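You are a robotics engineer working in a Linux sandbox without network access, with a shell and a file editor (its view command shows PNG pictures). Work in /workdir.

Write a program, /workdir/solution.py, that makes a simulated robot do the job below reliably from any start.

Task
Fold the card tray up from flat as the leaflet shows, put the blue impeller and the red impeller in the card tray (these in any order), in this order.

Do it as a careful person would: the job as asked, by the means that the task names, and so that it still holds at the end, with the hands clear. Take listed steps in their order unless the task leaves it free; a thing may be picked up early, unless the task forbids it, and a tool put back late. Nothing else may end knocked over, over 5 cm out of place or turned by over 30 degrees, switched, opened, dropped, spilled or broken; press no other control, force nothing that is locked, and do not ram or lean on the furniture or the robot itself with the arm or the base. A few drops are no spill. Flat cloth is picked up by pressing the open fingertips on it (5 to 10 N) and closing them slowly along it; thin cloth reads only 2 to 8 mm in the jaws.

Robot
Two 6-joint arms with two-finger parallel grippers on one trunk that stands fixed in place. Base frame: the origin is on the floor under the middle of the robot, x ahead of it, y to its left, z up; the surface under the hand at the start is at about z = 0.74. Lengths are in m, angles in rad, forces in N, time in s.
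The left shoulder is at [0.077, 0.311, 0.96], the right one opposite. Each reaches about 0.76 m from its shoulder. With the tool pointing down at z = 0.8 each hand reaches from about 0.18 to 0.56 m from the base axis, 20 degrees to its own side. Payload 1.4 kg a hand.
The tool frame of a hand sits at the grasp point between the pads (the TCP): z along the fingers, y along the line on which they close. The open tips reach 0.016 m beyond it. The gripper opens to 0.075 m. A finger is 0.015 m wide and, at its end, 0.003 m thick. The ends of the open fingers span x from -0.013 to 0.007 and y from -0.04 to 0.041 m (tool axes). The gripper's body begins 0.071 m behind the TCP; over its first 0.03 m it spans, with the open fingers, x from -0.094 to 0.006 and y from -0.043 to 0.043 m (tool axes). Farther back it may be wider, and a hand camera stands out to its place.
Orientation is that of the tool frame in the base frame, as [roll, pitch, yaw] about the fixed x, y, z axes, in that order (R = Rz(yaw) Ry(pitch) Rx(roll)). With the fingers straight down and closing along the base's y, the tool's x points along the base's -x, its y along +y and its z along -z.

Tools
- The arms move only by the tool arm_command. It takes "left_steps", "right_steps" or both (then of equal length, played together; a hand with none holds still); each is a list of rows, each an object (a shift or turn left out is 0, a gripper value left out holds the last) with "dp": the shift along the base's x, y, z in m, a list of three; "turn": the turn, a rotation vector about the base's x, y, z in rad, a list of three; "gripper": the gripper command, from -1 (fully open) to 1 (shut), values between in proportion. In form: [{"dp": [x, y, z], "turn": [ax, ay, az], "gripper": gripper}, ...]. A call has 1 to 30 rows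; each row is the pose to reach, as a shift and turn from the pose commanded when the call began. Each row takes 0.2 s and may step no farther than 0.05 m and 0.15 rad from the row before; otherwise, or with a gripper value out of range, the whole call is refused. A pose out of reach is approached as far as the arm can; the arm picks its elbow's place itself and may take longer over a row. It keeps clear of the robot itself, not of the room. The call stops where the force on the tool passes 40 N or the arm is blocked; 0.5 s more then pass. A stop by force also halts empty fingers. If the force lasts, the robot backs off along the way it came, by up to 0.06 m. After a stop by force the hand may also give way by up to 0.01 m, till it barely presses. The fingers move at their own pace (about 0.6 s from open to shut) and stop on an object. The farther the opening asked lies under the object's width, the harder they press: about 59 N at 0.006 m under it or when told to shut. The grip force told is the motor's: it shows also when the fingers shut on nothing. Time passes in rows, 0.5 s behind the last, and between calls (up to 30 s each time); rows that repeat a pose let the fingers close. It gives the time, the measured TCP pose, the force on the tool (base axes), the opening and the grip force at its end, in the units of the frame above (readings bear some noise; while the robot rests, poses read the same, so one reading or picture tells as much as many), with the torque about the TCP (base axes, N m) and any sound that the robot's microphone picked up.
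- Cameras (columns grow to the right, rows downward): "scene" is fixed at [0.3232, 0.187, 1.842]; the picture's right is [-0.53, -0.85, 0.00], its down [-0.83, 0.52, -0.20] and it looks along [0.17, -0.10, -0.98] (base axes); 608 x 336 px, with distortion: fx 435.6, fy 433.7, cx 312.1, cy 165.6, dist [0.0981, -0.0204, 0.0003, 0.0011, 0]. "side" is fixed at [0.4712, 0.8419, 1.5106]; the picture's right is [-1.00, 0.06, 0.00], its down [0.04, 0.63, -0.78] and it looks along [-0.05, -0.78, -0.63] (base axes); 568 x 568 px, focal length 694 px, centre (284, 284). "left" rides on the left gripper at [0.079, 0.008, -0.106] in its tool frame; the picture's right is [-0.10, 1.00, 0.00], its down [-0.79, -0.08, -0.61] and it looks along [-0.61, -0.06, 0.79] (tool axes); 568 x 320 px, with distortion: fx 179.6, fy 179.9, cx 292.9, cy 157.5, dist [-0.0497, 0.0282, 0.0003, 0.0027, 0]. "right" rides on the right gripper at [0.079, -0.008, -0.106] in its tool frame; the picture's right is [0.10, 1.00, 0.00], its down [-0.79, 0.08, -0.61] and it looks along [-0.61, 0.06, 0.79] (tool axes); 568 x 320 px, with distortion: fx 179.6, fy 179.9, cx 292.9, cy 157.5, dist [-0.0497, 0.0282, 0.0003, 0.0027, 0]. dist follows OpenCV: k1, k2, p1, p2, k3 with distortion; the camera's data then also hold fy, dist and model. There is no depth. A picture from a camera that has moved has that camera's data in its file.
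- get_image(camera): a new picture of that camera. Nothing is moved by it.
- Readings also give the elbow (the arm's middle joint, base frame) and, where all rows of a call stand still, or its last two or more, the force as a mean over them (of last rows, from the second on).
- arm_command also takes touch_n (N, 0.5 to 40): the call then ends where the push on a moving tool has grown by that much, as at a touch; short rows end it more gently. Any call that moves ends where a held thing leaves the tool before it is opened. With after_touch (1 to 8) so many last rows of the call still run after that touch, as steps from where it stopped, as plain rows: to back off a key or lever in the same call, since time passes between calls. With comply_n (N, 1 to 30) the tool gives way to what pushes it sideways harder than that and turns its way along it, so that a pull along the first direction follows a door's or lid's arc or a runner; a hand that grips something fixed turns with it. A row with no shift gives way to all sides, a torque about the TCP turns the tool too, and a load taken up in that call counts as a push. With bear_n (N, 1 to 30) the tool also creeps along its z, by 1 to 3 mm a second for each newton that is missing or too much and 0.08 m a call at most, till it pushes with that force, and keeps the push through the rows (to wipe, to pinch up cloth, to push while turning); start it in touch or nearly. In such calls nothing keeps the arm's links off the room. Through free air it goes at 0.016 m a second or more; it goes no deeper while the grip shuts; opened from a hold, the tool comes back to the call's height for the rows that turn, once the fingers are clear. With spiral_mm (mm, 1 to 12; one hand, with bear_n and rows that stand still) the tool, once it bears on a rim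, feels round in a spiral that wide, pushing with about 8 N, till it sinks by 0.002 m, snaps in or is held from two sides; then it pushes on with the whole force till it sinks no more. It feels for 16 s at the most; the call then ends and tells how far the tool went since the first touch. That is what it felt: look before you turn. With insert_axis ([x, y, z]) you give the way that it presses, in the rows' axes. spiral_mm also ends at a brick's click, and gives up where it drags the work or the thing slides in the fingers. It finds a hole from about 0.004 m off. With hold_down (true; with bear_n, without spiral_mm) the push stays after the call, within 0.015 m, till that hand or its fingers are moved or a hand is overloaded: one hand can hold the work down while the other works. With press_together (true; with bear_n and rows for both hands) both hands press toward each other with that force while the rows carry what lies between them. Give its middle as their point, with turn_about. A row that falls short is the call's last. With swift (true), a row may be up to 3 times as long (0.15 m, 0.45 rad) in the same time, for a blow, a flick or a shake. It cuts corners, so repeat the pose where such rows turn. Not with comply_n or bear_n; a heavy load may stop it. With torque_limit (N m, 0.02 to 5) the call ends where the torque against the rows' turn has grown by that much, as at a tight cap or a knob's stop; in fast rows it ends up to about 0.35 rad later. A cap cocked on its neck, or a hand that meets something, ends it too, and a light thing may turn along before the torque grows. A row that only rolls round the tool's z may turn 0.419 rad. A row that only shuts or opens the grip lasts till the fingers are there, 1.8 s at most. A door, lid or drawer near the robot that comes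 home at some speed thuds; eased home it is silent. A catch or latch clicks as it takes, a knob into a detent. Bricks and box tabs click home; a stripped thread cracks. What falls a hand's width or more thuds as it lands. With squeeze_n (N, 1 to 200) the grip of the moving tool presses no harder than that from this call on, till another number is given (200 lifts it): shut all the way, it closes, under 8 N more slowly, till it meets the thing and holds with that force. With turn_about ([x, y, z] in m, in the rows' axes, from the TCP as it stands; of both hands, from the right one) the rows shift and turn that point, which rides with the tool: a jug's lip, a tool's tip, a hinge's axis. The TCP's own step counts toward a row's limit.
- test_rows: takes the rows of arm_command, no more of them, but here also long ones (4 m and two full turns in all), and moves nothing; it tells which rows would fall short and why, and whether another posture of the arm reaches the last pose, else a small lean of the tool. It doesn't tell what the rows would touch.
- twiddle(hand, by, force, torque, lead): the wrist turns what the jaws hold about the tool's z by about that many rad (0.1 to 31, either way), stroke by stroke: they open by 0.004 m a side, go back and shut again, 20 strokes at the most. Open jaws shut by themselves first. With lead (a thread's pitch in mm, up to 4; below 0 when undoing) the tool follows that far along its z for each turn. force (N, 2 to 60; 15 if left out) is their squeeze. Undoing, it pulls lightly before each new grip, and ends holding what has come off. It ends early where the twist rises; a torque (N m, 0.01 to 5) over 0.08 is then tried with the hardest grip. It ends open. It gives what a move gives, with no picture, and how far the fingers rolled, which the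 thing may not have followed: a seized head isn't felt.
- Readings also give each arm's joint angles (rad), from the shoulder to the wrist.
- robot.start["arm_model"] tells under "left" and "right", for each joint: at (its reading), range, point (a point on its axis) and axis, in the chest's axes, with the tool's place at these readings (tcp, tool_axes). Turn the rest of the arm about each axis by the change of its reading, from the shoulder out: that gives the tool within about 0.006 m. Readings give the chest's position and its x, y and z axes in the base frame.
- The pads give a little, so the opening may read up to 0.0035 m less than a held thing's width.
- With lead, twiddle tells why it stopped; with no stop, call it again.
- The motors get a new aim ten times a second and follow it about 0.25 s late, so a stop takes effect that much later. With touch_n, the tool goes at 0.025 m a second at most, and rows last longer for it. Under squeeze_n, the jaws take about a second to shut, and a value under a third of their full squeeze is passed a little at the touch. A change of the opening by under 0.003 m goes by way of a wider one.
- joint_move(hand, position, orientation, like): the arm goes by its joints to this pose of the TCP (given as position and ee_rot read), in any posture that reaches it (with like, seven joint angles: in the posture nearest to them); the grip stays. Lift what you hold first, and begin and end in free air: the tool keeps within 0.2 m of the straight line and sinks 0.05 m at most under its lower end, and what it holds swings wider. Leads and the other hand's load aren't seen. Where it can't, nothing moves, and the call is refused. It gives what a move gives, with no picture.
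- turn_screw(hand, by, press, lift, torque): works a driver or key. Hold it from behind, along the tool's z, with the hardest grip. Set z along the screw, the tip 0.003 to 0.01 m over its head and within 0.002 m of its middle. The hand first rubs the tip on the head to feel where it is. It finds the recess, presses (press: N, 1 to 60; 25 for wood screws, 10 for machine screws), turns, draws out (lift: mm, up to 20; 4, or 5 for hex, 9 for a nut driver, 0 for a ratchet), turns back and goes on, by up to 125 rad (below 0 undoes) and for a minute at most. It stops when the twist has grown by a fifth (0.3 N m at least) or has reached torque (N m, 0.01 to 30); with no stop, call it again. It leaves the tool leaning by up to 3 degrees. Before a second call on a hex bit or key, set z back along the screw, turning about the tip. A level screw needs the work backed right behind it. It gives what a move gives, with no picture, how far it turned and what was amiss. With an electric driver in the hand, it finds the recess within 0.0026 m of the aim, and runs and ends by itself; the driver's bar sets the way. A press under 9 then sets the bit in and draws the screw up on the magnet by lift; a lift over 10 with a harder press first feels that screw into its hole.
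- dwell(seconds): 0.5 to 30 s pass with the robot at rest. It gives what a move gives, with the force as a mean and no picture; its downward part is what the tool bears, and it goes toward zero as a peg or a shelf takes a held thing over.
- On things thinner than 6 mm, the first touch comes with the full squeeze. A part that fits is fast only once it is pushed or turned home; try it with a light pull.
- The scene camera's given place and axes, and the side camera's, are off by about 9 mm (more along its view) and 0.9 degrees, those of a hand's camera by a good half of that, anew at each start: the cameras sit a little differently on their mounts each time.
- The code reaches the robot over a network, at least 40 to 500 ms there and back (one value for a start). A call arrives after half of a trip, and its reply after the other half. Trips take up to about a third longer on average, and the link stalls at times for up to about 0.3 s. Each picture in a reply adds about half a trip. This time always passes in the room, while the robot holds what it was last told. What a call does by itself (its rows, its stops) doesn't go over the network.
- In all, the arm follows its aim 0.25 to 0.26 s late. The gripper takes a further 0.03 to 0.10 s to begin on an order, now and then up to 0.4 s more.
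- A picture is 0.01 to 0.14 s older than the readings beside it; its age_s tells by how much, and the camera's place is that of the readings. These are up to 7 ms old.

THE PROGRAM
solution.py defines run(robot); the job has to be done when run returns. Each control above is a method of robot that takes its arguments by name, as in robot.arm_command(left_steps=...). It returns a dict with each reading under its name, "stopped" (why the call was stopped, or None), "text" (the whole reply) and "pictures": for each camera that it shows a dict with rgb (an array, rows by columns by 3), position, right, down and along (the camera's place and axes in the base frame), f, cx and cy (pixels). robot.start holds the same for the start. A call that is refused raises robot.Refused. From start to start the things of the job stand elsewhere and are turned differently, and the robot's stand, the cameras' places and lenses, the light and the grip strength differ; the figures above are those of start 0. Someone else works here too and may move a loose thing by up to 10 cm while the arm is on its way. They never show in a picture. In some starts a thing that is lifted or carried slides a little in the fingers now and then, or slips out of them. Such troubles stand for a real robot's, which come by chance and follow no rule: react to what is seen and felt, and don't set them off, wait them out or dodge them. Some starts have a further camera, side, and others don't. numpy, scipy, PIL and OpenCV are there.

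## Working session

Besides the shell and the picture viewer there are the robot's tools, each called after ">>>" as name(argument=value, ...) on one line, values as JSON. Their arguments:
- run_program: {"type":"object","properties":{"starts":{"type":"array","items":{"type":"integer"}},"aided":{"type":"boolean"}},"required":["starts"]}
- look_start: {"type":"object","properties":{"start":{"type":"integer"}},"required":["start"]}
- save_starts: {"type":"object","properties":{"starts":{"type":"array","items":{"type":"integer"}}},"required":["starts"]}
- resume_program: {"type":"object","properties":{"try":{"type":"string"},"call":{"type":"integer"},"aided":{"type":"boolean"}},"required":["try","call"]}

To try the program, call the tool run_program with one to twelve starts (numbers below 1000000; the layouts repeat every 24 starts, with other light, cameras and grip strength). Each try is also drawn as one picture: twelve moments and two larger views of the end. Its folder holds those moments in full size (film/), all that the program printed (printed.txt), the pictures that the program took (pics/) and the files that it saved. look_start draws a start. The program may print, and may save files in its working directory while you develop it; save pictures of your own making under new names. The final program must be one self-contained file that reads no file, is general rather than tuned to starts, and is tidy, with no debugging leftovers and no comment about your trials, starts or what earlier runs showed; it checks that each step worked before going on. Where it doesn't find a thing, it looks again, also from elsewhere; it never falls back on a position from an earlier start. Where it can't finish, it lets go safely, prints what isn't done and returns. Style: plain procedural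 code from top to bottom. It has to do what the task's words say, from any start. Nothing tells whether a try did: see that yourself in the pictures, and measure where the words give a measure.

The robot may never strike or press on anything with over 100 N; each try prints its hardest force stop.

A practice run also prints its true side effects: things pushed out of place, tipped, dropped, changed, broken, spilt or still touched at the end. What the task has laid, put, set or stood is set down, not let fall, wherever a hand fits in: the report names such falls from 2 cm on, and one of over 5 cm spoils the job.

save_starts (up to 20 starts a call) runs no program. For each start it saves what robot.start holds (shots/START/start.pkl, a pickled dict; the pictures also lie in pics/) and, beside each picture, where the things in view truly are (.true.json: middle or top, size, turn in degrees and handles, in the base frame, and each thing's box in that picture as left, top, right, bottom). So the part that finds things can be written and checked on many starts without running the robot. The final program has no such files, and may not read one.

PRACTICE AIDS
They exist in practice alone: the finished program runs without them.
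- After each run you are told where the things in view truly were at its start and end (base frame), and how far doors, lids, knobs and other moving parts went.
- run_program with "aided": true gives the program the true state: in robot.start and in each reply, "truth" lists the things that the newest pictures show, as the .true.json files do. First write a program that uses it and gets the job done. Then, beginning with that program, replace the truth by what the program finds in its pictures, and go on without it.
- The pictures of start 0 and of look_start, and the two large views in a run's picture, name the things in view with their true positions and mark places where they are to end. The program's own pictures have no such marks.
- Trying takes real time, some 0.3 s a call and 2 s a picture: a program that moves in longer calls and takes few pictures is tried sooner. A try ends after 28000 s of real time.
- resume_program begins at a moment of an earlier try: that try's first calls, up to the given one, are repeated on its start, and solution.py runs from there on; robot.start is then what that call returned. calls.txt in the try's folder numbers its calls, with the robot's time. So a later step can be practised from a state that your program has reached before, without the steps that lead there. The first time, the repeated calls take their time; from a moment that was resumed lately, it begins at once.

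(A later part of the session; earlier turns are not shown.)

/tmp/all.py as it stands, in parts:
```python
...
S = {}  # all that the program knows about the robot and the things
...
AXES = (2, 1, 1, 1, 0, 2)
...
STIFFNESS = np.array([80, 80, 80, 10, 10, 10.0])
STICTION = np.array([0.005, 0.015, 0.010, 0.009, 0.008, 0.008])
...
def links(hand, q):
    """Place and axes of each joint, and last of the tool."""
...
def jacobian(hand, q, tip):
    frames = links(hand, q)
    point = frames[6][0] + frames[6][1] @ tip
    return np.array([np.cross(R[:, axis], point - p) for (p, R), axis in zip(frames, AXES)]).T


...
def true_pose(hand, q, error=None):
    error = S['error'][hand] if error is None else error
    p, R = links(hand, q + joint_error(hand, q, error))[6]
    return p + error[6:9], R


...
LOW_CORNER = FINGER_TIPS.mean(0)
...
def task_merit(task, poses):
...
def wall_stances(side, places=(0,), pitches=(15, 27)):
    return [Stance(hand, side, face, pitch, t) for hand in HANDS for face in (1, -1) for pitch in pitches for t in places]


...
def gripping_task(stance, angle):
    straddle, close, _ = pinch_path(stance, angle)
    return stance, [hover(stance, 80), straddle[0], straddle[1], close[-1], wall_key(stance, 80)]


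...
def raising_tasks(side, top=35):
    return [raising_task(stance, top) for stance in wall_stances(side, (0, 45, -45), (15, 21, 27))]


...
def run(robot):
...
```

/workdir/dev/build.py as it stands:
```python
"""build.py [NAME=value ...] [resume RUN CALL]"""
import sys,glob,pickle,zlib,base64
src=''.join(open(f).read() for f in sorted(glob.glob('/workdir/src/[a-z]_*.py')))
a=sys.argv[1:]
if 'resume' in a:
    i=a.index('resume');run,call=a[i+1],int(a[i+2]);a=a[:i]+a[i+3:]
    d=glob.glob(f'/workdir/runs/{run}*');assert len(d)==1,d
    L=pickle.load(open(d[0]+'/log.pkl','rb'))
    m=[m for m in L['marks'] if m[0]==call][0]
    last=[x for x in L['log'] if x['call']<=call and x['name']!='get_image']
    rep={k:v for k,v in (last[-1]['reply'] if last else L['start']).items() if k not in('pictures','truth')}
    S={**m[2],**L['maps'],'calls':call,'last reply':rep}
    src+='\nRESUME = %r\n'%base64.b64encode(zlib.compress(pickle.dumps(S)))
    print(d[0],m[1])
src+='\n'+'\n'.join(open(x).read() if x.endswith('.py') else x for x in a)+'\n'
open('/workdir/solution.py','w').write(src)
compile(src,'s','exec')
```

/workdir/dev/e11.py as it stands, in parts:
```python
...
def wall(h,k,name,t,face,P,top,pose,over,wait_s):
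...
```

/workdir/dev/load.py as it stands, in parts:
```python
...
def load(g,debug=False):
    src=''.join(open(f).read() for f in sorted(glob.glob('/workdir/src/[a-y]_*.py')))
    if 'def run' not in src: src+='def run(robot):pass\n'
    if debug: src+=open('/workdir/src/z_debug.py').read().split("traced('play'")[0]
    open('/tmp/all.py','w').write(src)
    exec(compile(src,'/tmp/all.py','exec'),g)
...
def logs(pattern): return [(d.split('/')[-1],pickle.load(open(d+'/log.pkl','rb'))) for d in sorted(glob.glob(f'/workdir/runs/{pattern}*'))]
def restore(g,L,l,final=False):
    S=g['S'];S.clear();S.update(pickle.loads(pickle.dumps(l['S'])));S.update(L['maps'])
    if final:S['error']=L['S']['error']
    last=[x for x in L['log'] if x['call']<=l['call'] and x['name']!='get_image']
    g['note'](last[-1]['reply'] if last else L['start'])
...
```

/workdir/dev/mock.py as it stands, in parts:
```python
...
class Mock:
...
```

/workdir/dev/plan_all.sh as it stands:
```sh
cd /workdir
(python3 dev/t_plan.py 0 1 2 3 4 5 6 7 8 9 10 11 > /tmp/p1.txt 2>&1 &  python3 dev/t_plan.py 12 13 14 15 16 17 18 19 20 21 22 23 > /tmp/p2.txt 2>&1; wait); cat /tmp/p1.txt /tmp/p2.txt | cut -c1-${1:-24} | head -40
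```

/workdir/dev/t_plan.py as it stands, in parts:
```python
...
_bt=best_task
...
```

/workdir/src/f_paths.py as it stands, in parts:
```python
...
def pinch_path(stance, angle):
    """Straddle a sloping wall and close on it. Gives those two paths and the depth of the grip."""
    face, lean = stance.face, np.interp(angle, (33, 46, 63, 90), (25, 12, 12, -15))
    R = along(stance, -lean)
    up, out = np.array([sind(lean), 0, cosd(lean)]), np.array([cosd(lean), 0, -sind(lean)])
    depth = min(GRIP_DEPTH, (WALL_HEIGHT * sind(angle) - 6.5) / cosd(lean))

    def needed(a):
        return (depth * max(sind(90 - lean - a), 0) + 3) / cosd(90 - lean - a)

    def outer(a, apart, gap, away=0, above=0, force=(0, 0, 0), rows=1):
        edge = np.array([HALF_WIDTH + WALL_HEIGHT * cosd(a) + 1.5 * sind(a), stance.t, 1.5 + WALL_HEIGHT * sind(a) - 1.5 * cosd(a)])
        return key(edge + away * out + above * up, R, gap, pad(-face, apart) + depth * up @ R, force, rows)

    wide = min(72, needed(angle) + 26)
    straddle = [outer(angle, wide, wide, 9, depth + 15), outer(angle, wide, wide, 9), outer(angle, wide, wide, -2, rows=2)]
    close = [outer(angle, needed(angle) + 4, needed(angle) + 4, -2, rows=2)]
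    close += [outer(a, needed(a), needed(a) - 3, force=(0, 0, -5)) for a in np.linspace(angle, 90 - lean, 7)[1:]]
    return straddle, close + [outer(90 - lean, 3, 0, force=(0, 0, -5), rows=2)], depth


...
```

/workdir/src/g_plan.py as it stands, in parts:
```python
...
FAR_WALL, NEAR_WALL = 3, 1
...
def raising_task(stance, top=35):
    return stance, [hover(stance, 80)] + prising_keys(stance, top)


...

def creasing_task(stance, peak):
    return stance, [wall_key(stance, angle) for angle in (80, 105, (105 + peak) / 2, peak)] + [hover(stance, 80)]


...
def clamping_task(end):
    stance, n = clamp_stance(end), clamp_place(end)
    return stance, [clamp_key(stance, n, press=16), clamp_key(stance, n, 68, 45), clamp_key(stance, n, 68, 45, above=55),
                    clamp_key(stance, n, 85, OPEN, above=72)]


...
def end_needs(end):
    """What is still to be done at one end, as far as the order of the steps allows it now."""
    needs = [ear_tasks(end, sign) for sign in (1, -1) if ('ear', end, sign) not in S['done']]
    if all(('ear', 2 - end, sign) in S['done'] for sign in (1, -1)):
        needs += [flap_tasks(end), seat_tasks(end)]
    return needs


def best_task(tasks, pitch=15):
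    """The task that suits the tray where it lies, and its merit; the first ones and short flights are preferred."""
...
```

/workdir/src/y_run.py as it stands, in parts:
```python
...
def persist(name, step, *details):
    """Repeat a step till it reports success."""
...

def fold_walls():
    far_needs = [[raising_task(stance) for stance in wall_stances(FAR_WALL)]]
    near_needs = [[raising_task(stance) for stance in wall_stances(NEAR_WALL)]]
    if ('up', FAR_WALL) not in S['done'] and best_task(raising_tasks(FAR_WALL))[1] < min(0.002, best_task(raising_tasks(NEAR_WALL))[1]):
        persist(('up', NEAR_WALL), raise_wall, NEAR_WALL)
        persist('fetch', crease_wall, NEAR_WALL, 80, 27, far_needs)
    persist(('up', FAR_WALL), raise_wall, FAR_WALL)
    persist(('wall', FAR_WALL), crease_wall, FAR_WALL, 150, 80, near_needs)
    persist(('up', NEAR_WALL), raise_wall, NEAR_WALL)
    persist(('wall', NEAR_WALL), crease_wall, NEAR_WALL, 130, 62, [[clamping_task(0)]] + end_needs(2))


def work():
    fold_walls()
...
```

```bash
cd /workdir && python3 - <<'E'
import re
def sub(f,a,b,count=1):
    s=open(f).read(); assert a in s,(f,a[:50]); open(f,'w').write(s.replace(a,b,count))
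sub('src/f_paths.py',"    straddle = [outer(angle, wide, wide, 9, depth + 15), outer(angle, wide, wide, 9), outer(angle, wide, wide, -2, rows=2)]",
"    straddle = [outer(angle, wide, wide, 9, depth + 15), outer(angle, wide, wide, 9), outer(angle, wide, wide, -2, rows=2)]")
E
cat > dev/t_grip.py <<'E'
exec(open('/workdir/dev/t_plan.py').read().split("for n in [int(a)")[0])
def work():
    o=[]
    for ang in (30,36,42,46):
        best=[]
        for sel in (slice(None),[0,2,3,4]):
            ts=[gripping_task(st,ang) for st in wall_stances(3,(0,45,-45),(15,27,38))]
            ts=[(st,list(np.array(k)[sel])) for st,k in ts]
            m=[task_merit(t,S['tray'][None,:3])[0] for t in ts];i=np.argmax(m);best.append('%d'%(m[i]*1000))
        o.append('/'.join(best)+'(%s%d,%d)'%(ts[i][0].hand[0],ts[i][0].pitch,ts[i][0].t))
    print(n,*o,'prise',*['%d'%(_bt(raising_tasks(3,top))[1]*1000) for top in (35,45)], 'near',*['%d'%(_bt(raising_tasks(1,top))[1]*1000) for top in (35,45)],'%d'%(1000*max(task_merit(gripping_task(st,30),S['tray'][None,:3])[0] for st in wall_stances(1,(0,45,-45)))))
for n in range(24):
    find_impeller=real_find;OUT=[];run(Mock(n))
E
python3 dev/t_grip.py 2>&1 | tail -26
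```

```text
0 5/20(r38,-45) 18/20(r38,-45) 20/20(r27,-45) 20/20(r27,-45) prise 20 20 near 14 20 20
1 -90/-71(l38,45) -75/-57(l38,45) -46/-31(l38,45) -27/-14(l38,45) prise 1 1 near 20 -34 20
2 20/20(r15,-45) 20/20(r15,-45) 20/20(r15,-45) 20/20(r15,-45) prise 20 20 near 20 20 20
3 20/20(r15,-45) 20/20(r15,0) 20/20(r15,0) 20/20(r15,0) prise 20 20 near 20 20 20
4 -21/-2(r38,-45) -7/9(r38,-45) 17/20(r38,-45) 20/20(r38,0) prise 19 19 near 14 20 20
5 20/20(r15,0) 20/20(r15,0) 20/20(r15,0) 20/20(r15,0) prise 20 20 near 20 20 20
6 1/19(l38,45) 14/20(l38,45) 20/20(l27,45) 20/20(l27,45) prise 17 17 near 20 20 20
7 20/20(r15,0) 20/20(r15,0) 20/20(r15,0) 20/20(r15,0) prise 20 20 near 19 19 20
8 20/20(r27,-45) 20/20(r15,-45) 20/20(r15,0) 20/20(r15,0) prise 20 20 near 20 20 20
9 -8/-4(r27,45) 4/7(r27,45) 17/17(r27,45) 20/20(r15,0) prise 9 9 near 20 20 20
10 -23/-5(l38,45) -10/10(l38,45) 19/20(l27,45) 20/20(l27,0) prise 20 20 near 20 20 15
11 20/20(r15,0) 20/20(r15,0) 20/20(r15,0) 20/20(r15,0) prise 20 20 near 20 20 20
12 -70/-52(l38,45) -57/-40(l38,45) -32/-18(l38,45) -15/-4(l38,45) prise -9 -9 near 20 -4 20
13 20/20(r27,-45) 20/20(r27,0) 20/20(r15,-45) 20/20(r15,-45) prise 20 20 near 20 20 20
14 20/20(r27,-45) 20/20(r27,-45) 20/20(r27,0) 20/20(r27,0) prise 20 20 near 14 20 20
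15 -55/-35(r38,-45) -40/-27(r38,0) -17/3(r38,-45) 7/20(r38,-45) prise 20 20 near 19 -2 20
16 -80/-61(l38,45) -65/-47(l38,45) -37/-22(l38,45) -18/-5(l38,45) prise 10 10 near 20 -21 20
17 20/20(r15,-45) 20/20(r15,-45) 20/20(r15,0) 20/20(r15,0) prise 20 20 near 20 20 20
18 -46/-27(r38,-45) -31/-16(r38,-45) -8/0(r38,0) 3/14(r38,0) prise 20 20 near 19 11 20
19 20/20(r15,0) 20/20(r15,0) 20/20(r15,0) 20/20(r15,0) prise 20 20 near 20 20 20
20 20/20(r15,-45) 20/20(r15,-45) 20/20(r15,-45) 20/20(r15,-45) prise 20 20 near 20 20 20
21 20/20(r15,-45) 20/20(r15,-45) 20/20(r15,-45) 20/20(r15,-45) prise 15 15 near 20 20 20
22 20/20(r15,0) 20/20(r15,0) 20/20(r15,0) 20/20(r15,0) prise 20 20 near 20 20 20
23 20/20(r15,-45) 20/20(r15,-45) 20/20(l38,-45) 20/20(l38,0) prise 20 20 near 20 20 20
```

```bash
cd /workdir && python3 - <<'E'
def sub(f,a,b,count=1):
    s=open(f).read(); assert a in s,(f,a[:50]); open(f,'w').write(s.replace(a,b,count))
def between(f,a,b,new):
    s=open(f).read(); i=s.index(a); j=s.index(b,i); open(f,'w').write(s[:i]+new+s[j:])
between('src/y_run.py','def fold_walls','def work','''def fold_walls():
    """The far wall comes first; where it is out of reach, the card is first pulled closer by its near wall."""
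    far, near = (min(best_task(tasks)[1] for tasks in wall_needs(side)) for side in (FAR_WALL, NEAR_WALL))
    if ('up', FAR_WALL) not in S['done'] and far < min(0.002, near):
        persist(('up', NEAR_WALL), raise_wall, NEAR_WALL)
        persist('fetch', crease_wall, NEAR_WALL, 80, 27, wall_needs(FAR_WALL))
    persist(('up', FAR_WALL), raise_wall, FAR_WALL)
    persist(('wall', FAR_WALL), crease_wall, FAR_WALL, 150, 80, wall_needs(NEAR_WALL))
    persist(('up', NEAR_WALL), raise_wall, NEAR_WALL)
    persist(('wall', NEAR_WALL), crease_wall, NEAR_WALL, 130, 62, [[clamping_task(0)]] + end_needs(2))


''')
sub('src/g_plan.py','def creasing_task','''def wall_needs(side):
    stances = wall_stances(side, (0, 45, -45))
    return [[raising_task(stance) for stance in stances], [gripping_task(stance, 30) for stance in stances]]


def creasing_task''')
E
bash dev/plan_all.sh 150
```

```text
0 t 405 cpu 7 13 low3:-24 l1:407,9,78/20 r-1:407,9,78/20 l1:395,0,69/17 r1:410,0,69/17 r1:410,0,69/20 l1:350,0,97/15 r-1:410,0,69/20 l-1:410,119,20/-1
1 t 442 cpu 8 13 low3:1 low3:-105 low1:-34 low1:-34 low1:-34 low1:-34 l1:500,159,97/17 l1:455,79,125/15 ASIDE red [0.34 0.32]>[0.3  0.46] l1:500,159,9
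2 t 387 cpu 5 12 ASIDE red [0.62 0.16]>[0.54 0.26] r1:469,17,38/20 r1:469,17,38/20 l-1:455,139,20/-1 r-1:469,17,38/20 l1:350,39,97/13 r-1:425,19,69/15
3 t 370 cpu 5 12 r1:434,-6,45/20 r1:434,-6,45/20 l1:365,39,97/14 l-1:425,119,20/3 r-1:434,-6,45/20 r-1:455,0,62/16 l0:455,0,62/20 r0:440,-40,104/15 l0
4 t 397 cpu 8 13 low3:-51 l1:445,0,76/20 r-1:445,0,76/20 l1:425,0,62/16 r1:425,0,62/20 r1:425,0,62/20 l1:350,0,97/15 r-1:425,0,62/20 l-1:395,119,20/5 
5 t 366 cpu 6 12 r1:419,-32,29/20 r1:419,-32,29/20 l-1:440,139,20/8 r-1:419,-32,29/20 l1:335,0,97/13 r-1:470,-40,55/15 l0:470,-40,55/20 r0:440,-40,104
6 t 393 cpu 7 13 low3:-29 ASIDE red [0.38 0.34]>[0.32 0.44] l1:470,119,125/17 l1:455,119,125/17 l-1:455,119,125/20 l-1:455,119,125/20 l1:455,119,125/2
7 t 384 cpu 5 12 r1:380,-160,48/17 r1:380,-160,48/20 l1:335,-60,83/14 r-1:380,-160,48/20 l-1:380,79,20/-14 r-1:425,-60,69/14 l0:425,-60,69/20 r0:395,-
8 t 368 cpu 5 12 r1:420,-154,23/20 r1:420,-154,23/20 l-1:410,79,20/12 r-1:420,-154,23/20 l1:335,19,90/3 r-1:470,-40,55/14 l0:470,-40,55/20 r0:440,-40,
9 t 437 cpu 7 13 low3:-8 ASIDE red [0.48 0.1 ]>[0.54 0.18] l-1:470,-20,27/16 r-1:488,-78,38/20 l1:410,-20,34/15 r-1:470,-60,27/17 r1:470,-60,27/20 r1:
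10 t 394 cpu 7 13 low3:-41 l1:388,47,87/20 r-1:388,47,87/20 l1:365,19,76/16 r1:395,19,83/17 r1:395,19,83/20 l1:380,0,104/16 r-1:395,19,83/20 r-1:395,1
11 t 370 cpu 5 12 r1:425,0,34/17 r1:425,0,34/20 l-1:395,99,20/3 r-1:425,0,34/20 l1:335,0,97/13 r-1:455,0,62/16 l0:455,0,62/20 r0:440,-20,104/4 l0:425,
12 t 390 cpu 7 13 low3:-9 low3:-103 low1:-4 low1:-4 low1:-4 l1:476,-60,102/20 r-1:476,-60,102/20 r1:470,-60,111/17 l1:440,-60,125/16 l-1:440,-60,125/2
13 t 374 cpu 5 12 r1:445,-6,56/20 r1:445,-6,56/20 l1:380,0,104/14 l-1:410,99,20/-2 r-1:440,-20,55/17 r-1:425,39,69/16 l0:425,39,69/20 r0:365,-60,90/7 
14 t 387 cpu 6 12 r1:481,10,48/20 r1:481,10,48/20 l1:365,39,97/13 l-1:485,179,20/6 r-1:481,10,48/20 r-1:485,19,62/17 l0:485,19,62/20 r0:395,-60,97/14 
15 t 397 cpu 8 13 low3:-69 low1:-2 low1:-2 low1:-2 l1:425,-60,97/16 r-1:441,-91,87/20 r-1:410,-100,69/16 r1:410,-80,69/17 r1:410,-80,69/20 l1:350,-20,
16 t 401 cpu 8 13 low3:-99 low1:-21 low1:-21 low1:-21 l1:451,13,90/20 r-1:451,13,90/20 l1:425,19,118/16 l-1:425,19,118/20 l-1:425,19,118/20 l1:425,19,
17 t 369 cpu 6 12 r1:410,-80,69/17 r1:410,-80,69/20 l1:365,-40,90/15 r-1:410,-80,69/20 r-1:425,-20,69/16 l0:425,-20,69/20 r0:395,-60,97/15 l0:395,-60,
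18 t 387 cpu 7 13 low3:-66 l1:425,-40,76/16 r-1:470,-60,76/17 r-1:455,-60,55/16 r1:455,-60,55/20 r1:455,-60,55/20 l1:350,-20,97/14 l-1:410,99,20/-3 r-
19 t 367 cpu 5 12 r1:410,-60,20/17 r1:410,-60,20/20 l-1:395,99,20/3 r-1:410,-60,20/20 r-1:470,-40,55/15 l0:470,-40,55/20 r0:395,-60,97/14 l0:395,-60,9
20 t 368 cpu 5 12 r1:481,3,33/20 r1:481,3,33/20 l-1:440,139,20/6 r-1:481,3,33/20 r-1:485,-40,55/16 l0:485,-40,55/20 r0:440,-40,104/14 l0:440,-40,104/2
21 t 368 cpu 5 12 r1:495,22,32/20 r1:495,22,32/20 l-1:395,99,20/3 r-1:495,22,32/20 r-1:485,19,62/16 l0:485,19,62/20 r0:395,-60,97/14 l0:395,-60,97/20
22 t 383 cpu 5 12 r1:469,-105,23/20 r1:469,-105,23/20 l-1:455,79,20/-3 r-1:469,-105,23/20 r-1:470,-100,55/15 l0:470,-100,55/20 r0:470,-80,111/13 ASIDE
23 t 397 cpu 5 12 r1:470,19,27/16 r1:470,19,27/20 l-1:440,139,20/7 r-1:470,19,27/20 r-1:425,39,69/14 l0:425,39,69/20 r0:380,-40,90/8 l0:380,-40,90/20 
```

```bash
cd /workdir && python3 dev/build.py
```

```text
(no output)
```

>>> run_program(starts=[3,5,16,10], aided=true)

```text
start 3: the program ran to its end; ended at 478 s after 262 calls; force stops 0; side effects: none; picture: runs/040_start3/film.png
truly, at the start (base frame, m): card tray middle [0.434, -0.007, 0.741], turned 45.0 degrees; blue impeller middle [0.337, -0.393, 0.763], turned -112.0 degrees; card tray inside top [0.431, -0.004, 0.743], turned 45.0 degrees; red impeller middle [0.66, 0.321, 0.763], turned 128.0 degrees; card tray left inner wall middle [0.299, -0.143, 0.741], turned to 0.0 degrees (shut 90.0, open 0.0); card tray left wall top middle [0.321, -0.121, 0.741], turned to 0.0 degrees (shut 90.0, open 0.0); card tray left outer wall middle [0.344, -0.098, 0.741], turned to 0.0 degrees (shut 90.0, open 0.0); card tray left front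 ear middle [0.411, -0.157, 0.741], turned to 0.0 degrees (shut 90.0, open 0.0); card tray left back ear middle [0.284, -0.031, 0.741], turned to 0.0 degrees (shut 90.0, open 0.0); card tray front wall middle [0.498, -0.071, 0.741], turned to 0.0 degrees (shut 90.0, open 0.0); card tray back wall middle [0.369, 0.057, 0.741], turned to 0.0 degrees (shut 90.0, open 0.0); card tray right outer wall middle [0.523, 0.084, 0.741], turned to 0.0 degrees (shut 90.0, open 0.0); leaflet middle [0.646, -0.318, 0.873], turned -135.0 degrees; card tray right front ear middle [0.583, 0.017, 0.741], turned to 0.0 degrees (shut 90.0, open 0.0); card tray right back ear middle [0.456, 0.143, 0.741], turned to 0.0 degrees (shut 90.0, open 0.0); card tray right wall top middle [0.546, 0.107, 0.741], turned to 0.0 degrees (shut 90.0, open 0.0)
truly, at the end (base frame, m): card tray middle [0.45, 0.024, 0.741], turned 54.0 degrees; blue impeller middle [0.337, -0.393, 0.763], turned -112.0 degrees; card tray inside top [0.447, 0.026, 0.743], turned 54.0 degrees; red impeller middle [0.66, 0.321, 0.763], turned 128.0 degrees; card tray right back ear middle [0.464, 0.164, 0.768], turned to -1.2 degrees (shut 90.0, open 0.0); card tray left inner wall middle [0.338, -0.132, 0.743], turned to 1.0 degrees (shut 90.0, open 0.0)
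truly, parts that move: card tray left inner wall turns from 90 (shut) to 0 (open) degrees: 0 at the start, 0 to 1.5 on the way, 1 at the end; card tray left wall top turns from 90 (shut) to 0 (open) degrees: 0 at the start, 0 to 8.1 on the way, 0.9 at the end; card tray left outer wall turns from 90 (shut) to 0 (open) degrees: 0 at the start, -11.6 to 1.2 on the way, 0.1 at the end; card tray left front ear turns from 90 (shut) to 0 (open) degrees: 0 at the start, -27.8 to 35.2 on the way, 15.1 at the end; card tray left back ear turns from 90 (shut) to 0 (open) degrees: 0 at the start, 0 to 0.5 on the way, 0.3 at the end; card tray front wall turns from 90 (shut) to 0 (open) degrees: 0 at the start, 0 to 148.5 on the way, 85.1 at the end; card tray back wall turns from 90 (shut) to 0 (open) degrees: 0 at the start, 0 to 128.7 on the way, 73.8 at the end; card tray right outer wall turns from 90 (shut) to 0 (open) degrees: 0 at the start, 0 to 2.5 on the way, 0.2 at the end
Not done: fold_ear did not work
t 478 4 {('up', 3): 2, ('up', 1): 5, ('ear', 2, 1): 13}

start 5: the program ran to its end; ended at 70 s after 40 calls; force stops 1, the hardest at 40 N; side effects: none; picture: runs/040_start5/film.png
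truly, at the start (base frame, m): card tray middle [0.419, -0.032, 0.741], turned 30.0 degrees; blue impeller middle [0.515, -0.348, 0.763], turned -65.0 degrees; card tray inside top [0.417, -0.029, 0.743], turned 30.0 degrees; red impeller middle [0.659, 0.3, 0.763], turned -107.0 degrees; card tray left front ear middle [0.357, -0.17, 0.741], turned to 0.0 degrees (shut 90.0, open 0.0); card tray left inner wall middle [0.253, -0.127, 0.741], turned to 0.0 degrees (shut 90.0, open 0.0); card tray left wall top middle [0.28, -0.111, 0.741], turned to 0.0 degrees (shut 90.0, open 0.0)
truly, at the end (base frame, m): card tray middle [0.419, -0.032, 0.741], turned 30.0 degrees; blue impeller middle [0.515, -0.348, 0.763], turned -65.0 degrees; card tray inside top [0.417, -0.029, 0.743], turned 30.0 degrees; red impeller middle [0.659, 0.3, 0.763], turned -107.0 degrees; card tray left front ear middle [0.357, -0.17, 0.742], turned to 0.0 degrees (shut 90.0, open 0.0); card tray left inner wall middle [0.253, -0.127, 0.742], turned to -0.0 degrees (shut 90.0, open 0.0); card tray left wall top middle [0.28, -0.111, 0.742], turned to -0.0 degrees (shut 90.0, open 0.0)
truly, parts that move: card tray left front ear turns from 90 (shut) to 0 (open) degrees: 0 at the start, 0 to 0 on the way, 0 at the end; card tray left inner wall turns from 90 (shut) to 0 (open) degrees: 0 at the start, 0 to 0 on the way, -0 at the end; card tray left wall top turns from 90 (shut) to 0 (open) degrees: 0 at the start, 0 to 0 on the way, -0 at the end; card tray back wall turns from 90 (shut) to 0 (open) degrees: 0 at the start, 0 to 0 on the way, 0 at the end; card tray left back ear turns from 90 (shut) to 0 (open) degrees: 0 at the start, 0 to 0 on the way, 0 at the end; card tray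 left outer wall turns from 90 (shut) to 0 (open) degrees: 0 at the start, 0 to 0 on the way, 0 at the end; card tray right back ear turns from 90 (shut) to 0 (open) degrees: 0 at the start, 0 to 0 on the way, 0 at the end; card tray right outer wall turns from 90 (shut) to 0 (open) degrees: 0 at the start, 0 to 0 on the way, 0 at the end
Not done: stopped in row 7 (left hand): the force on the tool passed its limit at 40 N (the readings are from after the stop); the commanded pose is now the measured one
t 70 0 {}

start 16: the program ran to its end; ended at 75 s after 41 calls; force stops 1, the hardest at 40 N; side effects: none; picture: runs/040_start16/film.png
truly, at the start (base frame, m): card tray middle [0.452, 0.013, 0.741], turned 90.0 degrees; blue impeller middle [0.731, -0.324, 0.763], turned 85.0 degrees; card tray inside top [0.448, 0.013, 0.743], turned 90.0 degrees; red impeller middle [0.301, 0.288, 0.763], turned 134.0 degrees; card tray right back ear middle [0.362, 0.135, 0.741], turned to 0.0 degrees (shut 90.0, open 0.0); card tray right wall top middle [0.451, 0.173, 0.741], turned to 0.0 degrees (shut 90.0, open 0.0); card tray right outer wall middle [0.451, 0.141, 0.741], turned to 0.0 degrees (shut 90.0, open 0.0); card tray right inner wall middle [0.45, 0.205, 0.741], turned to 0.0 degrees (shut 90.0, open 0.0); card tray back wall middle [0.361, 0.013, 0.741], turned to 0.0 degrees (shut 90.0, open 0.0); card tray right front ear middle [0.54, 0.136, 0.741], turned to 0.0 degrees (shut 90.0, open 0.0); new disc middle [0.46, 0.39, 0.748], turned -82.0 degrees; card tray left back ear middle [0.363, -0.11, 0.741], turned to 0.0 degrees (shut 90.0, open 0.0); card tray front wall middle [0.542, 0.014, 0.741], turned to 0.0 degrees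 (shut 90.0, open 0.0); card tray left outer wall middle [0.453, -0.114, 0.741], turned to 0.0 degrees (shut 90.0, open 0.0); card tray left wall top middle [0.453, -0.147, 0.741], turned to 0.0 degrees (shut 90.0, open 0.0); card tray left inner wall middle [0.453, -0.178, 0.741], turned to 0.0 degrees (shut 90.0, open 0.0)
truly, at the end (base frame, m): card tray middle [0.452, 0.013, 0.741], turned 90.0 degrees; blue impeller middle [0.731, -0.324, 0.763], turned 85.0 degrees; card tray inside top [0.448, 0.013, 0.743], turned 90.0 degrees; red impeller middle [0.301, 0.288, 0.763], turned 134.0 degrees; new disc middle [0.46, 0.39, 0.748], turned -82.0 degrees; scrap tray middle [0.465, 0.56, 0.752], turned -90.0 degrees; card tray right inner wall middle [0.45, 0.205, 0.742], turned to -0.0 degrees (shut 90.0, open 0.0); card tray right back ear middle [0.362, 0.135, 0.742], turned to 0.0 degrees (shut 90.0, open 0.0); card tray right wall top middle [0.451, 0.173, 0.742], turned to -0.0 degrees (shut 90.0, open 0.0)
truly, parts that move: card tray right back ear turns from 90 (shut) to 0 (open) degrees: 0 at the start, 0 to 0 on the way, 0 at the end; card tray right wall top turns from 90 (shut) to 0 (open) degrees: 0 at the start, 0 to 0 on the way, -0 at the end; card tray right outer wall turns from 90 (shut) to 0 (open) degrees: 0 at the start, 0 to 0 on the way, 0 at the end; card tray right inner wall turns from 90 (shut) to 0 (open) degrees: 0 at the start, 0 to 0 on the way, -0 at the end; card tray back wall turns from 90 (shut) to 0 (open) degrees: 0 at the start, 0 to 0 on the way, 0 at the end; card tray right front ear turns from 90 (shut) to 0 (open) degrees: 0 at the start, 0 to 0 on the way, 0 at the end; card tray left back ear turns from 90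 (shut) to 0 (open) degrees: 0 at the start, 0 to 0 on the way, 0 at the end; card tray front wall turns from 90 (shut) to 0 (open) degrees: 0 at the start, 0 to 0 on the way, 0 at the end
Not done: stopped in row 7 (left hand): the force on the tool passed its limit at 40 N (the readings are from after the stop); the commanded pose is now the measured one
t 74 0 {}

start 10: the program ran to its end; ended at 553 s after 297 calls; force stops 1, the hardest at 40 N; side effects: none; picture: runs/040_start10/film.png
truly, at the start (base frame, m): card tray middle [0.389, 0.047, 0.741], turned 87.0 degrees; blue impeller middle [0.616, -0.308, 0.763], turned 81.0 degrees; card tray inside top [0.385, 0.047, 0.743], turned 87.0 degrees; red impeller middle [0.279, 0.24, 0.763], turned -37.0 degrees; card tray right back ear middle [0.306, 0.174, 0.741], turned to 0.0 degrees (shut 90.0, open 0.0); card tray back wall middle [0.298, 0.052, 0.741], turned to 0.0 degrees (shut 90.0, open 0.0); card tray right outer wall middle [0.395, 0.175, 0.741], turned to 0.0 degrees (shut 90.0, open 0.0); card tray right wall top middle [0.397, 0.207, 0.741], turned to 0.0 degrees (shut 90.0, open 0.0); card tray right inner wall middle [0.398, 0.239, 0.741], turned to 0.0 degrees (shut 90.0, open 0.0); card tray right front ear middle [0.484, 0.165, 0.741], turned to 0.0 degrees (shut 90.0, open 0.0); card tray left back ear middle [0.294, -0.071, 0.741], turned to 0.0 degrees (shut 90.0, open 0.0); card tray front wall middle [0.479, 0.043, 0.741], turned to 0.0 degrees (shut 90.0, open 0.0); card tray left outer wall middle [0.383, -0.08, 0.741], turned to 0.0 degrees (shut 90.0, open 0.0); card tray left wall top middle [0.381, -0.112, 0.741], turned to 0.0 degrees (shut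 90.0, open 0.0); card tray left front ear middle [0.472, -0.079, 0.741], turned to 0.0 degrees (shut 90.0, open 0.0); card tray left inner wall middle [0.38, -0.144, 0.741], turned to 0.0 degrees (shut 90.0, open 0.0)
truly, at the end (base frame, m): card tray middle [0.408, 0.056, 0.742], turned 71.0 degrees; blue impeller middle [0.616, -0.308, 0.763], turned 81.0 degrees; card tray inside top [0.404, 0.057, 0.743], turned 71.0 degrees; red impeller middle [0.279, 0.24, 0.763], turned -37.0 degrees; new disc middle [0.41, 0.44, 0.748], turned -82.0 degrees; scrap tray middle [0.415, 0.61, 0.752], turned -90.0 degrees; card tray right back ear middle [0.383, 0.194, 0.768], turned to -1.2 degrees (shut 90.0, open 0.0); card tray left inner wall middle [0.345, -0.125, 0.743], turned to 1.1 degrees (shut 90.0, open 0.0); card tray right inner wall middle [0.472, 0.237, 0.742], turned to -0.0 degrees (shut 90.0, open 0.0)
truly, parts that move: card tray right back ear turns from 90 (shut) to 0 (open) degrees: 0 at the start, -1.2 to 0 on the way, -1.2 at the end; card tray back wall turns from 90 (shut) to 0 (open) degrees: 0 at the start, 0 to 128.7 on the way, 73.8 at the end; card tray right outer wall turns from 90 (shut) to 0 (open) degrees: 0 at the start, 0 to 2.3 on the way, 0.4 at the end; card tray right wall top turns from 90 (shut) to 0 (open) degrees: 0 at the start, 0 to 0 on the way, -0 at the end; card tray right inner wall turns from 90 (shut) to 0 (open) degrees: 0 at the start, 0 to 0 on the way, -0 at the end; card tray right front ear turns from 90 (shut) to 0 (open) degrees: 0 at the start, -29.2 to 0.1 on the way, -12.2 at the end; card tray left back ear turns from 90 (shut) to 0 (open) degrees: 0 at the start, 0 to 0.1 on the way, 0.1 at the end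; card tray front wall turns from 90 (shut) to 0 (open) degrees: 0 at the start, 0 to 149 on the way, 86 at the end
crease_wall: the left hand does not hold the wall
crease_wall: stopped in row 5 (left hand): the force on the tool passed its limit at 40 N (the readings are from after the stop); the commanded pose is now the measured one
crease_wall: the right hand does not hold the wall
Not done: fold_ear did not work
t 553 5 {('up', 1): 2, 'fetch': 3, ('up', 3): 2, ('wall', 3): 2, ('ear', 2, 1): 13}
```

```bash
cd /workdir; cat > dev/tr.sh <<'E'
# tr.sh RUN from to  : trace lines with calls in range
awk -v a=$2 -v b=$3 '/^#/{n=substr($1,2)+0} n>=a && n<=b' /workdir/runs/$1*/trace.txt | grep -v "^    \[\|sight\| impeller " | sed 's/ F0 0\/0\/0//g; s/ F2 0\/0\/0//g; s/ E0 0\/0//g; s/ E2 0\/0//g; s/\[ */[/g; s/  */ /g; s/move to //' | cut -c1-${4:-170}
E
bash dev/tr.sh 040_start5 29 45; bash dev/tr.sh 040_start3 31 56 100
```

```text
#30 t49 fly right @419,-32,30.0 W ?/? E0 ?/? E2 0/? F0 ?/?/? F2 ?/0/0
#32 t49 arms @410,-32,29.6 W 0/0 true @419,-32,30.0 W ?/ 
#33 t54 fly left @419,-32,29.8 W 0/0
#34 t56 l touch_card to [-9 29 3] err [-3 0 1] F [0 0 -10] gap 0.0/35 @419,-32,29.8 W 0/0
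#35 t58 l touch_card to [-9 29 85] err [-2 0 0] F [0 0 -1] gap 0.0/35 @419,-32,29.8 W 0/0
#36 t60 fly left @419,-32,29.8 W 0/0
 ** ['stopped in row 7 (left hand): the force on the tool passed its limit at 40 N (the readings are from after the stop); the commanded pose is now the measured one']
#40 t70 fly left @419,-32,30.0 W ?/? E0 ?/? E2 0/? F0 ?/?/? F2 ?/0/0
#40 t70 end; wall 104 s, cpu 4 s 20:16:07
#31 t57 fly right @434,-7,45.0 W ?/? E0 ?/? E2 0/? F0 ?/?/? F2 ?/0/0
#33 t57 arms @420,2,46.6 W 0/0 true @434,-7,45.0 W ?/? 
#34 t62 fly left @434,-7,45.2 W 0/0
#35 t64 l touch_card to [-2 30 3] err [-5 2 0] F [0 0 -10] gap 0.0/40 @434,-7,45.2 W 0/0
#36 t67 l touch_card to [-2 30 85] err [-3 0 -2] F [0 0 1] gap 0.0/40 @434,-7,45.2 W 0/0
#37 t69 fly left @434,-7,45.2 W 0/0
#38 t71 l touch_card to [-2 30 3] err [-4 2 0] F [0 0 -10] gap 0.0/41 @434,-7,45.2 W 0/0
#39 t73 l touch_card to [-2 30 85] err [0 2 -1] F [0 0 0] gap 0.0/40 @434,-7,45.2 W 0/0
#40 t76 fly left @434,-7,45.2 W 0/0
#41 t78 l touch_card to [-2 30 3] err [-2 2 -1] F [0 0 -10] gap 0.0/40 @434,-7,45.2 W 0/0
#42 t80 l touch_card to [-2 30 85] err [1 1 -1] F [0 0 0] gap 0.0/40 @434,-7,45.2 W 0/0
#43 t84 fly left @434,-7,45.0 W ?/? E0 ?/? E2 0/? F0 ?/?/? F2 ?/0/0
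#44 t88 fly right @434,-7,45.2 W 0/0
#45 t90 r touch_card to [-30 3 3] err [-2 3 0] F [0 0 -10] gap 0.0/40 @434,-7,45.2 W 0/0
#46 t92 r touch_card to [-30 3 85] err [-1 2 2] F [0 0 -1] gap 0.0/41 @434,-7,45.2 W 0/0
#47 t95 fly right @434,-7,45.2 W 0/0
#48 t97 r touch_card to [-30 3 3] err [-1 5 1] F [0 -1 -11] gap 0.0/41 @434,-7,45.2 W 0/0
#49 t99 r touch_card to [-30 3 85] err [0 3 0] F [0 0 0] gap 0.0/40 @434,-7,45.4 W 0/0
#50 t102 fly right @434,-7,45.4 W 0/0
#51 t104 r touch_card to [-30 3 3] err [-2 3 0] F [0 0 -10] gap 0.0/41 @434,-7,45.4 W 0/0
#52 t106 r touch_card to [-30 3 85] err [-1 2 -2] F [0 0 0] gap 0.0/41 @434,-7,45.4 W 0/0
#53 t110 fly right @434,-7,45.0 W ?/? E0 ?/? E2 ?/? F0 ?/?/? F2 ?/0/0
#53 t110 arms @420,2,46.5 W 0/0 true @434,-7,45.0 W ?/? 
#53 t110 survey [0.574 -0.244 2.374] {'blue': array([0.332, -0.387, 0.74 ]), 'red': array([0.641, 0.
#53 t110 ==== STEP ('up', 3)
#54 t116 fly right @434,-7,45.4 W 0/0
```

```bash
cd /workdir && cat > dev/an2.py <<'E'
from load import *
load(globals())
for run,call in (('040_start5',37),('040_start16',38),('040_start3',38)):
    L=logs(run)[0][1]
    for l in L['log']:
        if call-1<=l['call']<=call and l['name']=='arm_command':
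            restore(globals(),L,l);r=l['reply'];h='left'
            q=S['now'][h];p,R=true_pose(h,q)
            J=jacobian(h,q,np.zeros(3))
            print(run,l['call'],r['stopped'] and r['stopped'][:30],'q',q,'tip',(p+R@LOW_CORNER)*1000,'F',r[h+'_ft_force'],r[h+'_wrist_torque'])
            st=l['kw'][h+'_steps']
            if l['call']==call:
                print(np.array([s['dp']+s['turn'] for s in st])*1000)
                # force reading from unit friction
                fr=links(h,q);Jw=np.array([R_[:,a] for (p_,R_),a in zip(fr,AXES)]).T
                M=np.linalg.inv(np.r_[J,Jw].T)[:3]*(STICTION*STIFFNESS);print(M)
E
python3 dev/an2.py
```

```text
040_start5 36 None q [-0.769  0.527  1.739  0.337  0.005 -0.053] tip [387.713 -12.19  825.311] F [0.7, -0.1, 0.9] [0.05, 0.04, 0.0]
040_start5 37 stopped in row 7 (left hand):  q [-0.767  0.695  1.827  0.092  0.004 -0.051] tip [386.177  -9.692 746.033] F [-0.2, -0.5, 0.1] [0.01, -0.06, 0.03]
[[  -1.104    1.055  -22.782   10.021   10.467   -0.007]
 [  -2.507    2.401  -45.456   19.608   20.461   -0.005]
 [  -2.814    2.697  -62.817   20.889   21.793   -0.003]
 [  -2.907    2.786  -79.297   20.786   21.682   -0.002]
 [  -3.006    2.882  -95.781   20.683   21.57    -0.   ]
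 [ -15.031   14.181 -109.803   64.209   68.411   -0.016]
 [ -27.435   25.842 -122.765  107.735  115.252    0.032]
 [ -40.169   37.82  -134.642  151.262  162.094    0.145]]
[[ 0.665  2.479 -3.114  0.164 -0.067 -0.115]
 [ 0.69  -2.392  3.006 -0.159 -0.069 -0.119]
 [-0.    -2.966 -0.458  0.274  0.     0.   ]]
040_start16 37 None q [-0.644  0.527  1.758  0.337 -0.024 -0.03 ] tip [427.614  31.018 823.57 ] F [2.7, -1.3, 0.5] [0.05, 0.02, -0.06]
040_start16 38 stopped in row 7 (left hand):  q [-0.645  0.685  1.852  0.087 -0.022 -0.023] tip [425.464  31.526 747.305] F [0.3, -0.1, 0.3] [0.02, 0.0, 0.01]
[[  -1.427    1.079  -22.462    8.608   11.438    0.037]
 [  -3.219    2.397  -44.842   16.846   22.62    -0.009]
 [  -3.741    2.766  -61.979   17.91    24.182   -0.055]
 [  -4.003    2.942  -78.241   17.779   24.14    -0.101]
 [  -4.256    3.112  -94.499   17.648   24.099   -0.147]
 [ -17.06    12.845 -107.844   55.213   73.12     0.188]
 [ -30.248   22.865 -120.19    92.796  122.129    0.473]
 [ -43.771   33.136 -131.518  130.393  171.127    0.707]]
[[ 0.584  2.721 -3.424  0.184 -0.058 -0.101]
 [ 0.775 -2.043  2.562 -0.132 -0.077 -0.135]
 [ 0.    -3.019 -0.446  0.277  0.    -0.   ]]
040_start3 37 None q [-0.725  0.46   1.836  0.255  0.004  0.05 ] tip [394.016  21.112 823.498] F [1.4, -0.3, -0.3] [0.05, 0.06, -0.06]
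040_start3 38 None q [-0.73   0.644  1.932 -0.016  0.006  0.06 ] tip [390.011  21.426 740.795] F [-1.1, -0.3, 12.8] [0.03, 0.05, -0.01]
[[  -1.177    1.019  -22.666    9.965   11.411   -0.047]
 [  -2.507    2.196  -45.119   19.021   21.662   -0.035]
 [  -2.765    2.427  -62.325   20.143   22.91    -0.023]
 [  -2.803    2.466  -78.658   19.942   22.656   -0.012]
 [  -2.84     2.503  -94.989   19.742   22.403   -0.   ]
 [ -15.971   14.164 -109.895   66.087   74.313   -0.128]
 [ -29.571   26.238 -123.577  112.427  126.228   -0.288]
 [ -43.579   38.672 -136.004  158.758  178.15    -0.479]]
[[ 0.665  2.462 -3.069  0.16  -0.073 -0.111]
 [ 0.743 -2.204  2.75  -0.145 -0.082 -0.124]
 [-0.    -3.17  -0.442  0.287  0.     0.   ]]
```

```bash
cd /workdir && grep -n "STEP" runs/040_start3/trace.txt | head -14 | cut -c1-60; grep "STEP\|TROUBLE" runs/040_start10/trace.txt | head -16 | cut -c1-100
```

```text
63:#53 t110 ==== STEP ('up', 3)
74:#66 t128 ==== STEP ('up', 3)
83:#75 t139 ==== STEP ('wall', 3)
96:#87 t163 ==== STEP ('up', 1)
107:#100 t177 ==== STEP ('up', 1)
116:#109 t189 ==== STEP ('up', 1)
125:#118 t201 ==== STEP ('up', 1)
134:#127 t213 ==== STEP ('up', 1)
143:#136 t226 ==== STEP ('wall', 1)
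159:#149 t250 ==== STEP ('ear', 2, 1)
177:#170 t287 ==== STEP ('ear', 2, 1)
185:#178 t303 ==== STEP ('ear', 2, 1)
193:#186 t319 ==== STEP ('ear', 2, 1)
201:#194 t335 ==== STEP ('ear', 2, 1)
#53 t109 ==== STEP ('up', 1)
#66 t127 ==== STEP ('up', 1)
#75 t140 ==== STEP fetch
#83 t157 TROUBLE the left hand does not hold the wall ['crease_wall', 'pinch', 'check_gap']
#87 t164 ==== STEP fetch
#93 t174 TROUBLE stopped in row 5 (left hand): the force on the tool passed its limit at 40 N (the r
#98 t182 ==== STEP fetch
#114 t205 ==== STEP ('up', 3)
#129 t229 ==== STEP ('up', 3)
#138 t242 ==== STEP ('wall', 3)
#145 t252 TROUBLE the right hand does not hold the wall ['crease_wall', 'pinch', 'check_gap']
#149 t258 ==== STEP ('wall', 3)
#166 t289 ==== STEP ('wall', 1)
#184 t319 ==== STEP ('ear', 2, 1)
#205 t358 ==== STEP ('ear', 2, 1)
#213 t374 ==== STEP ('ear', 2, 1)
```

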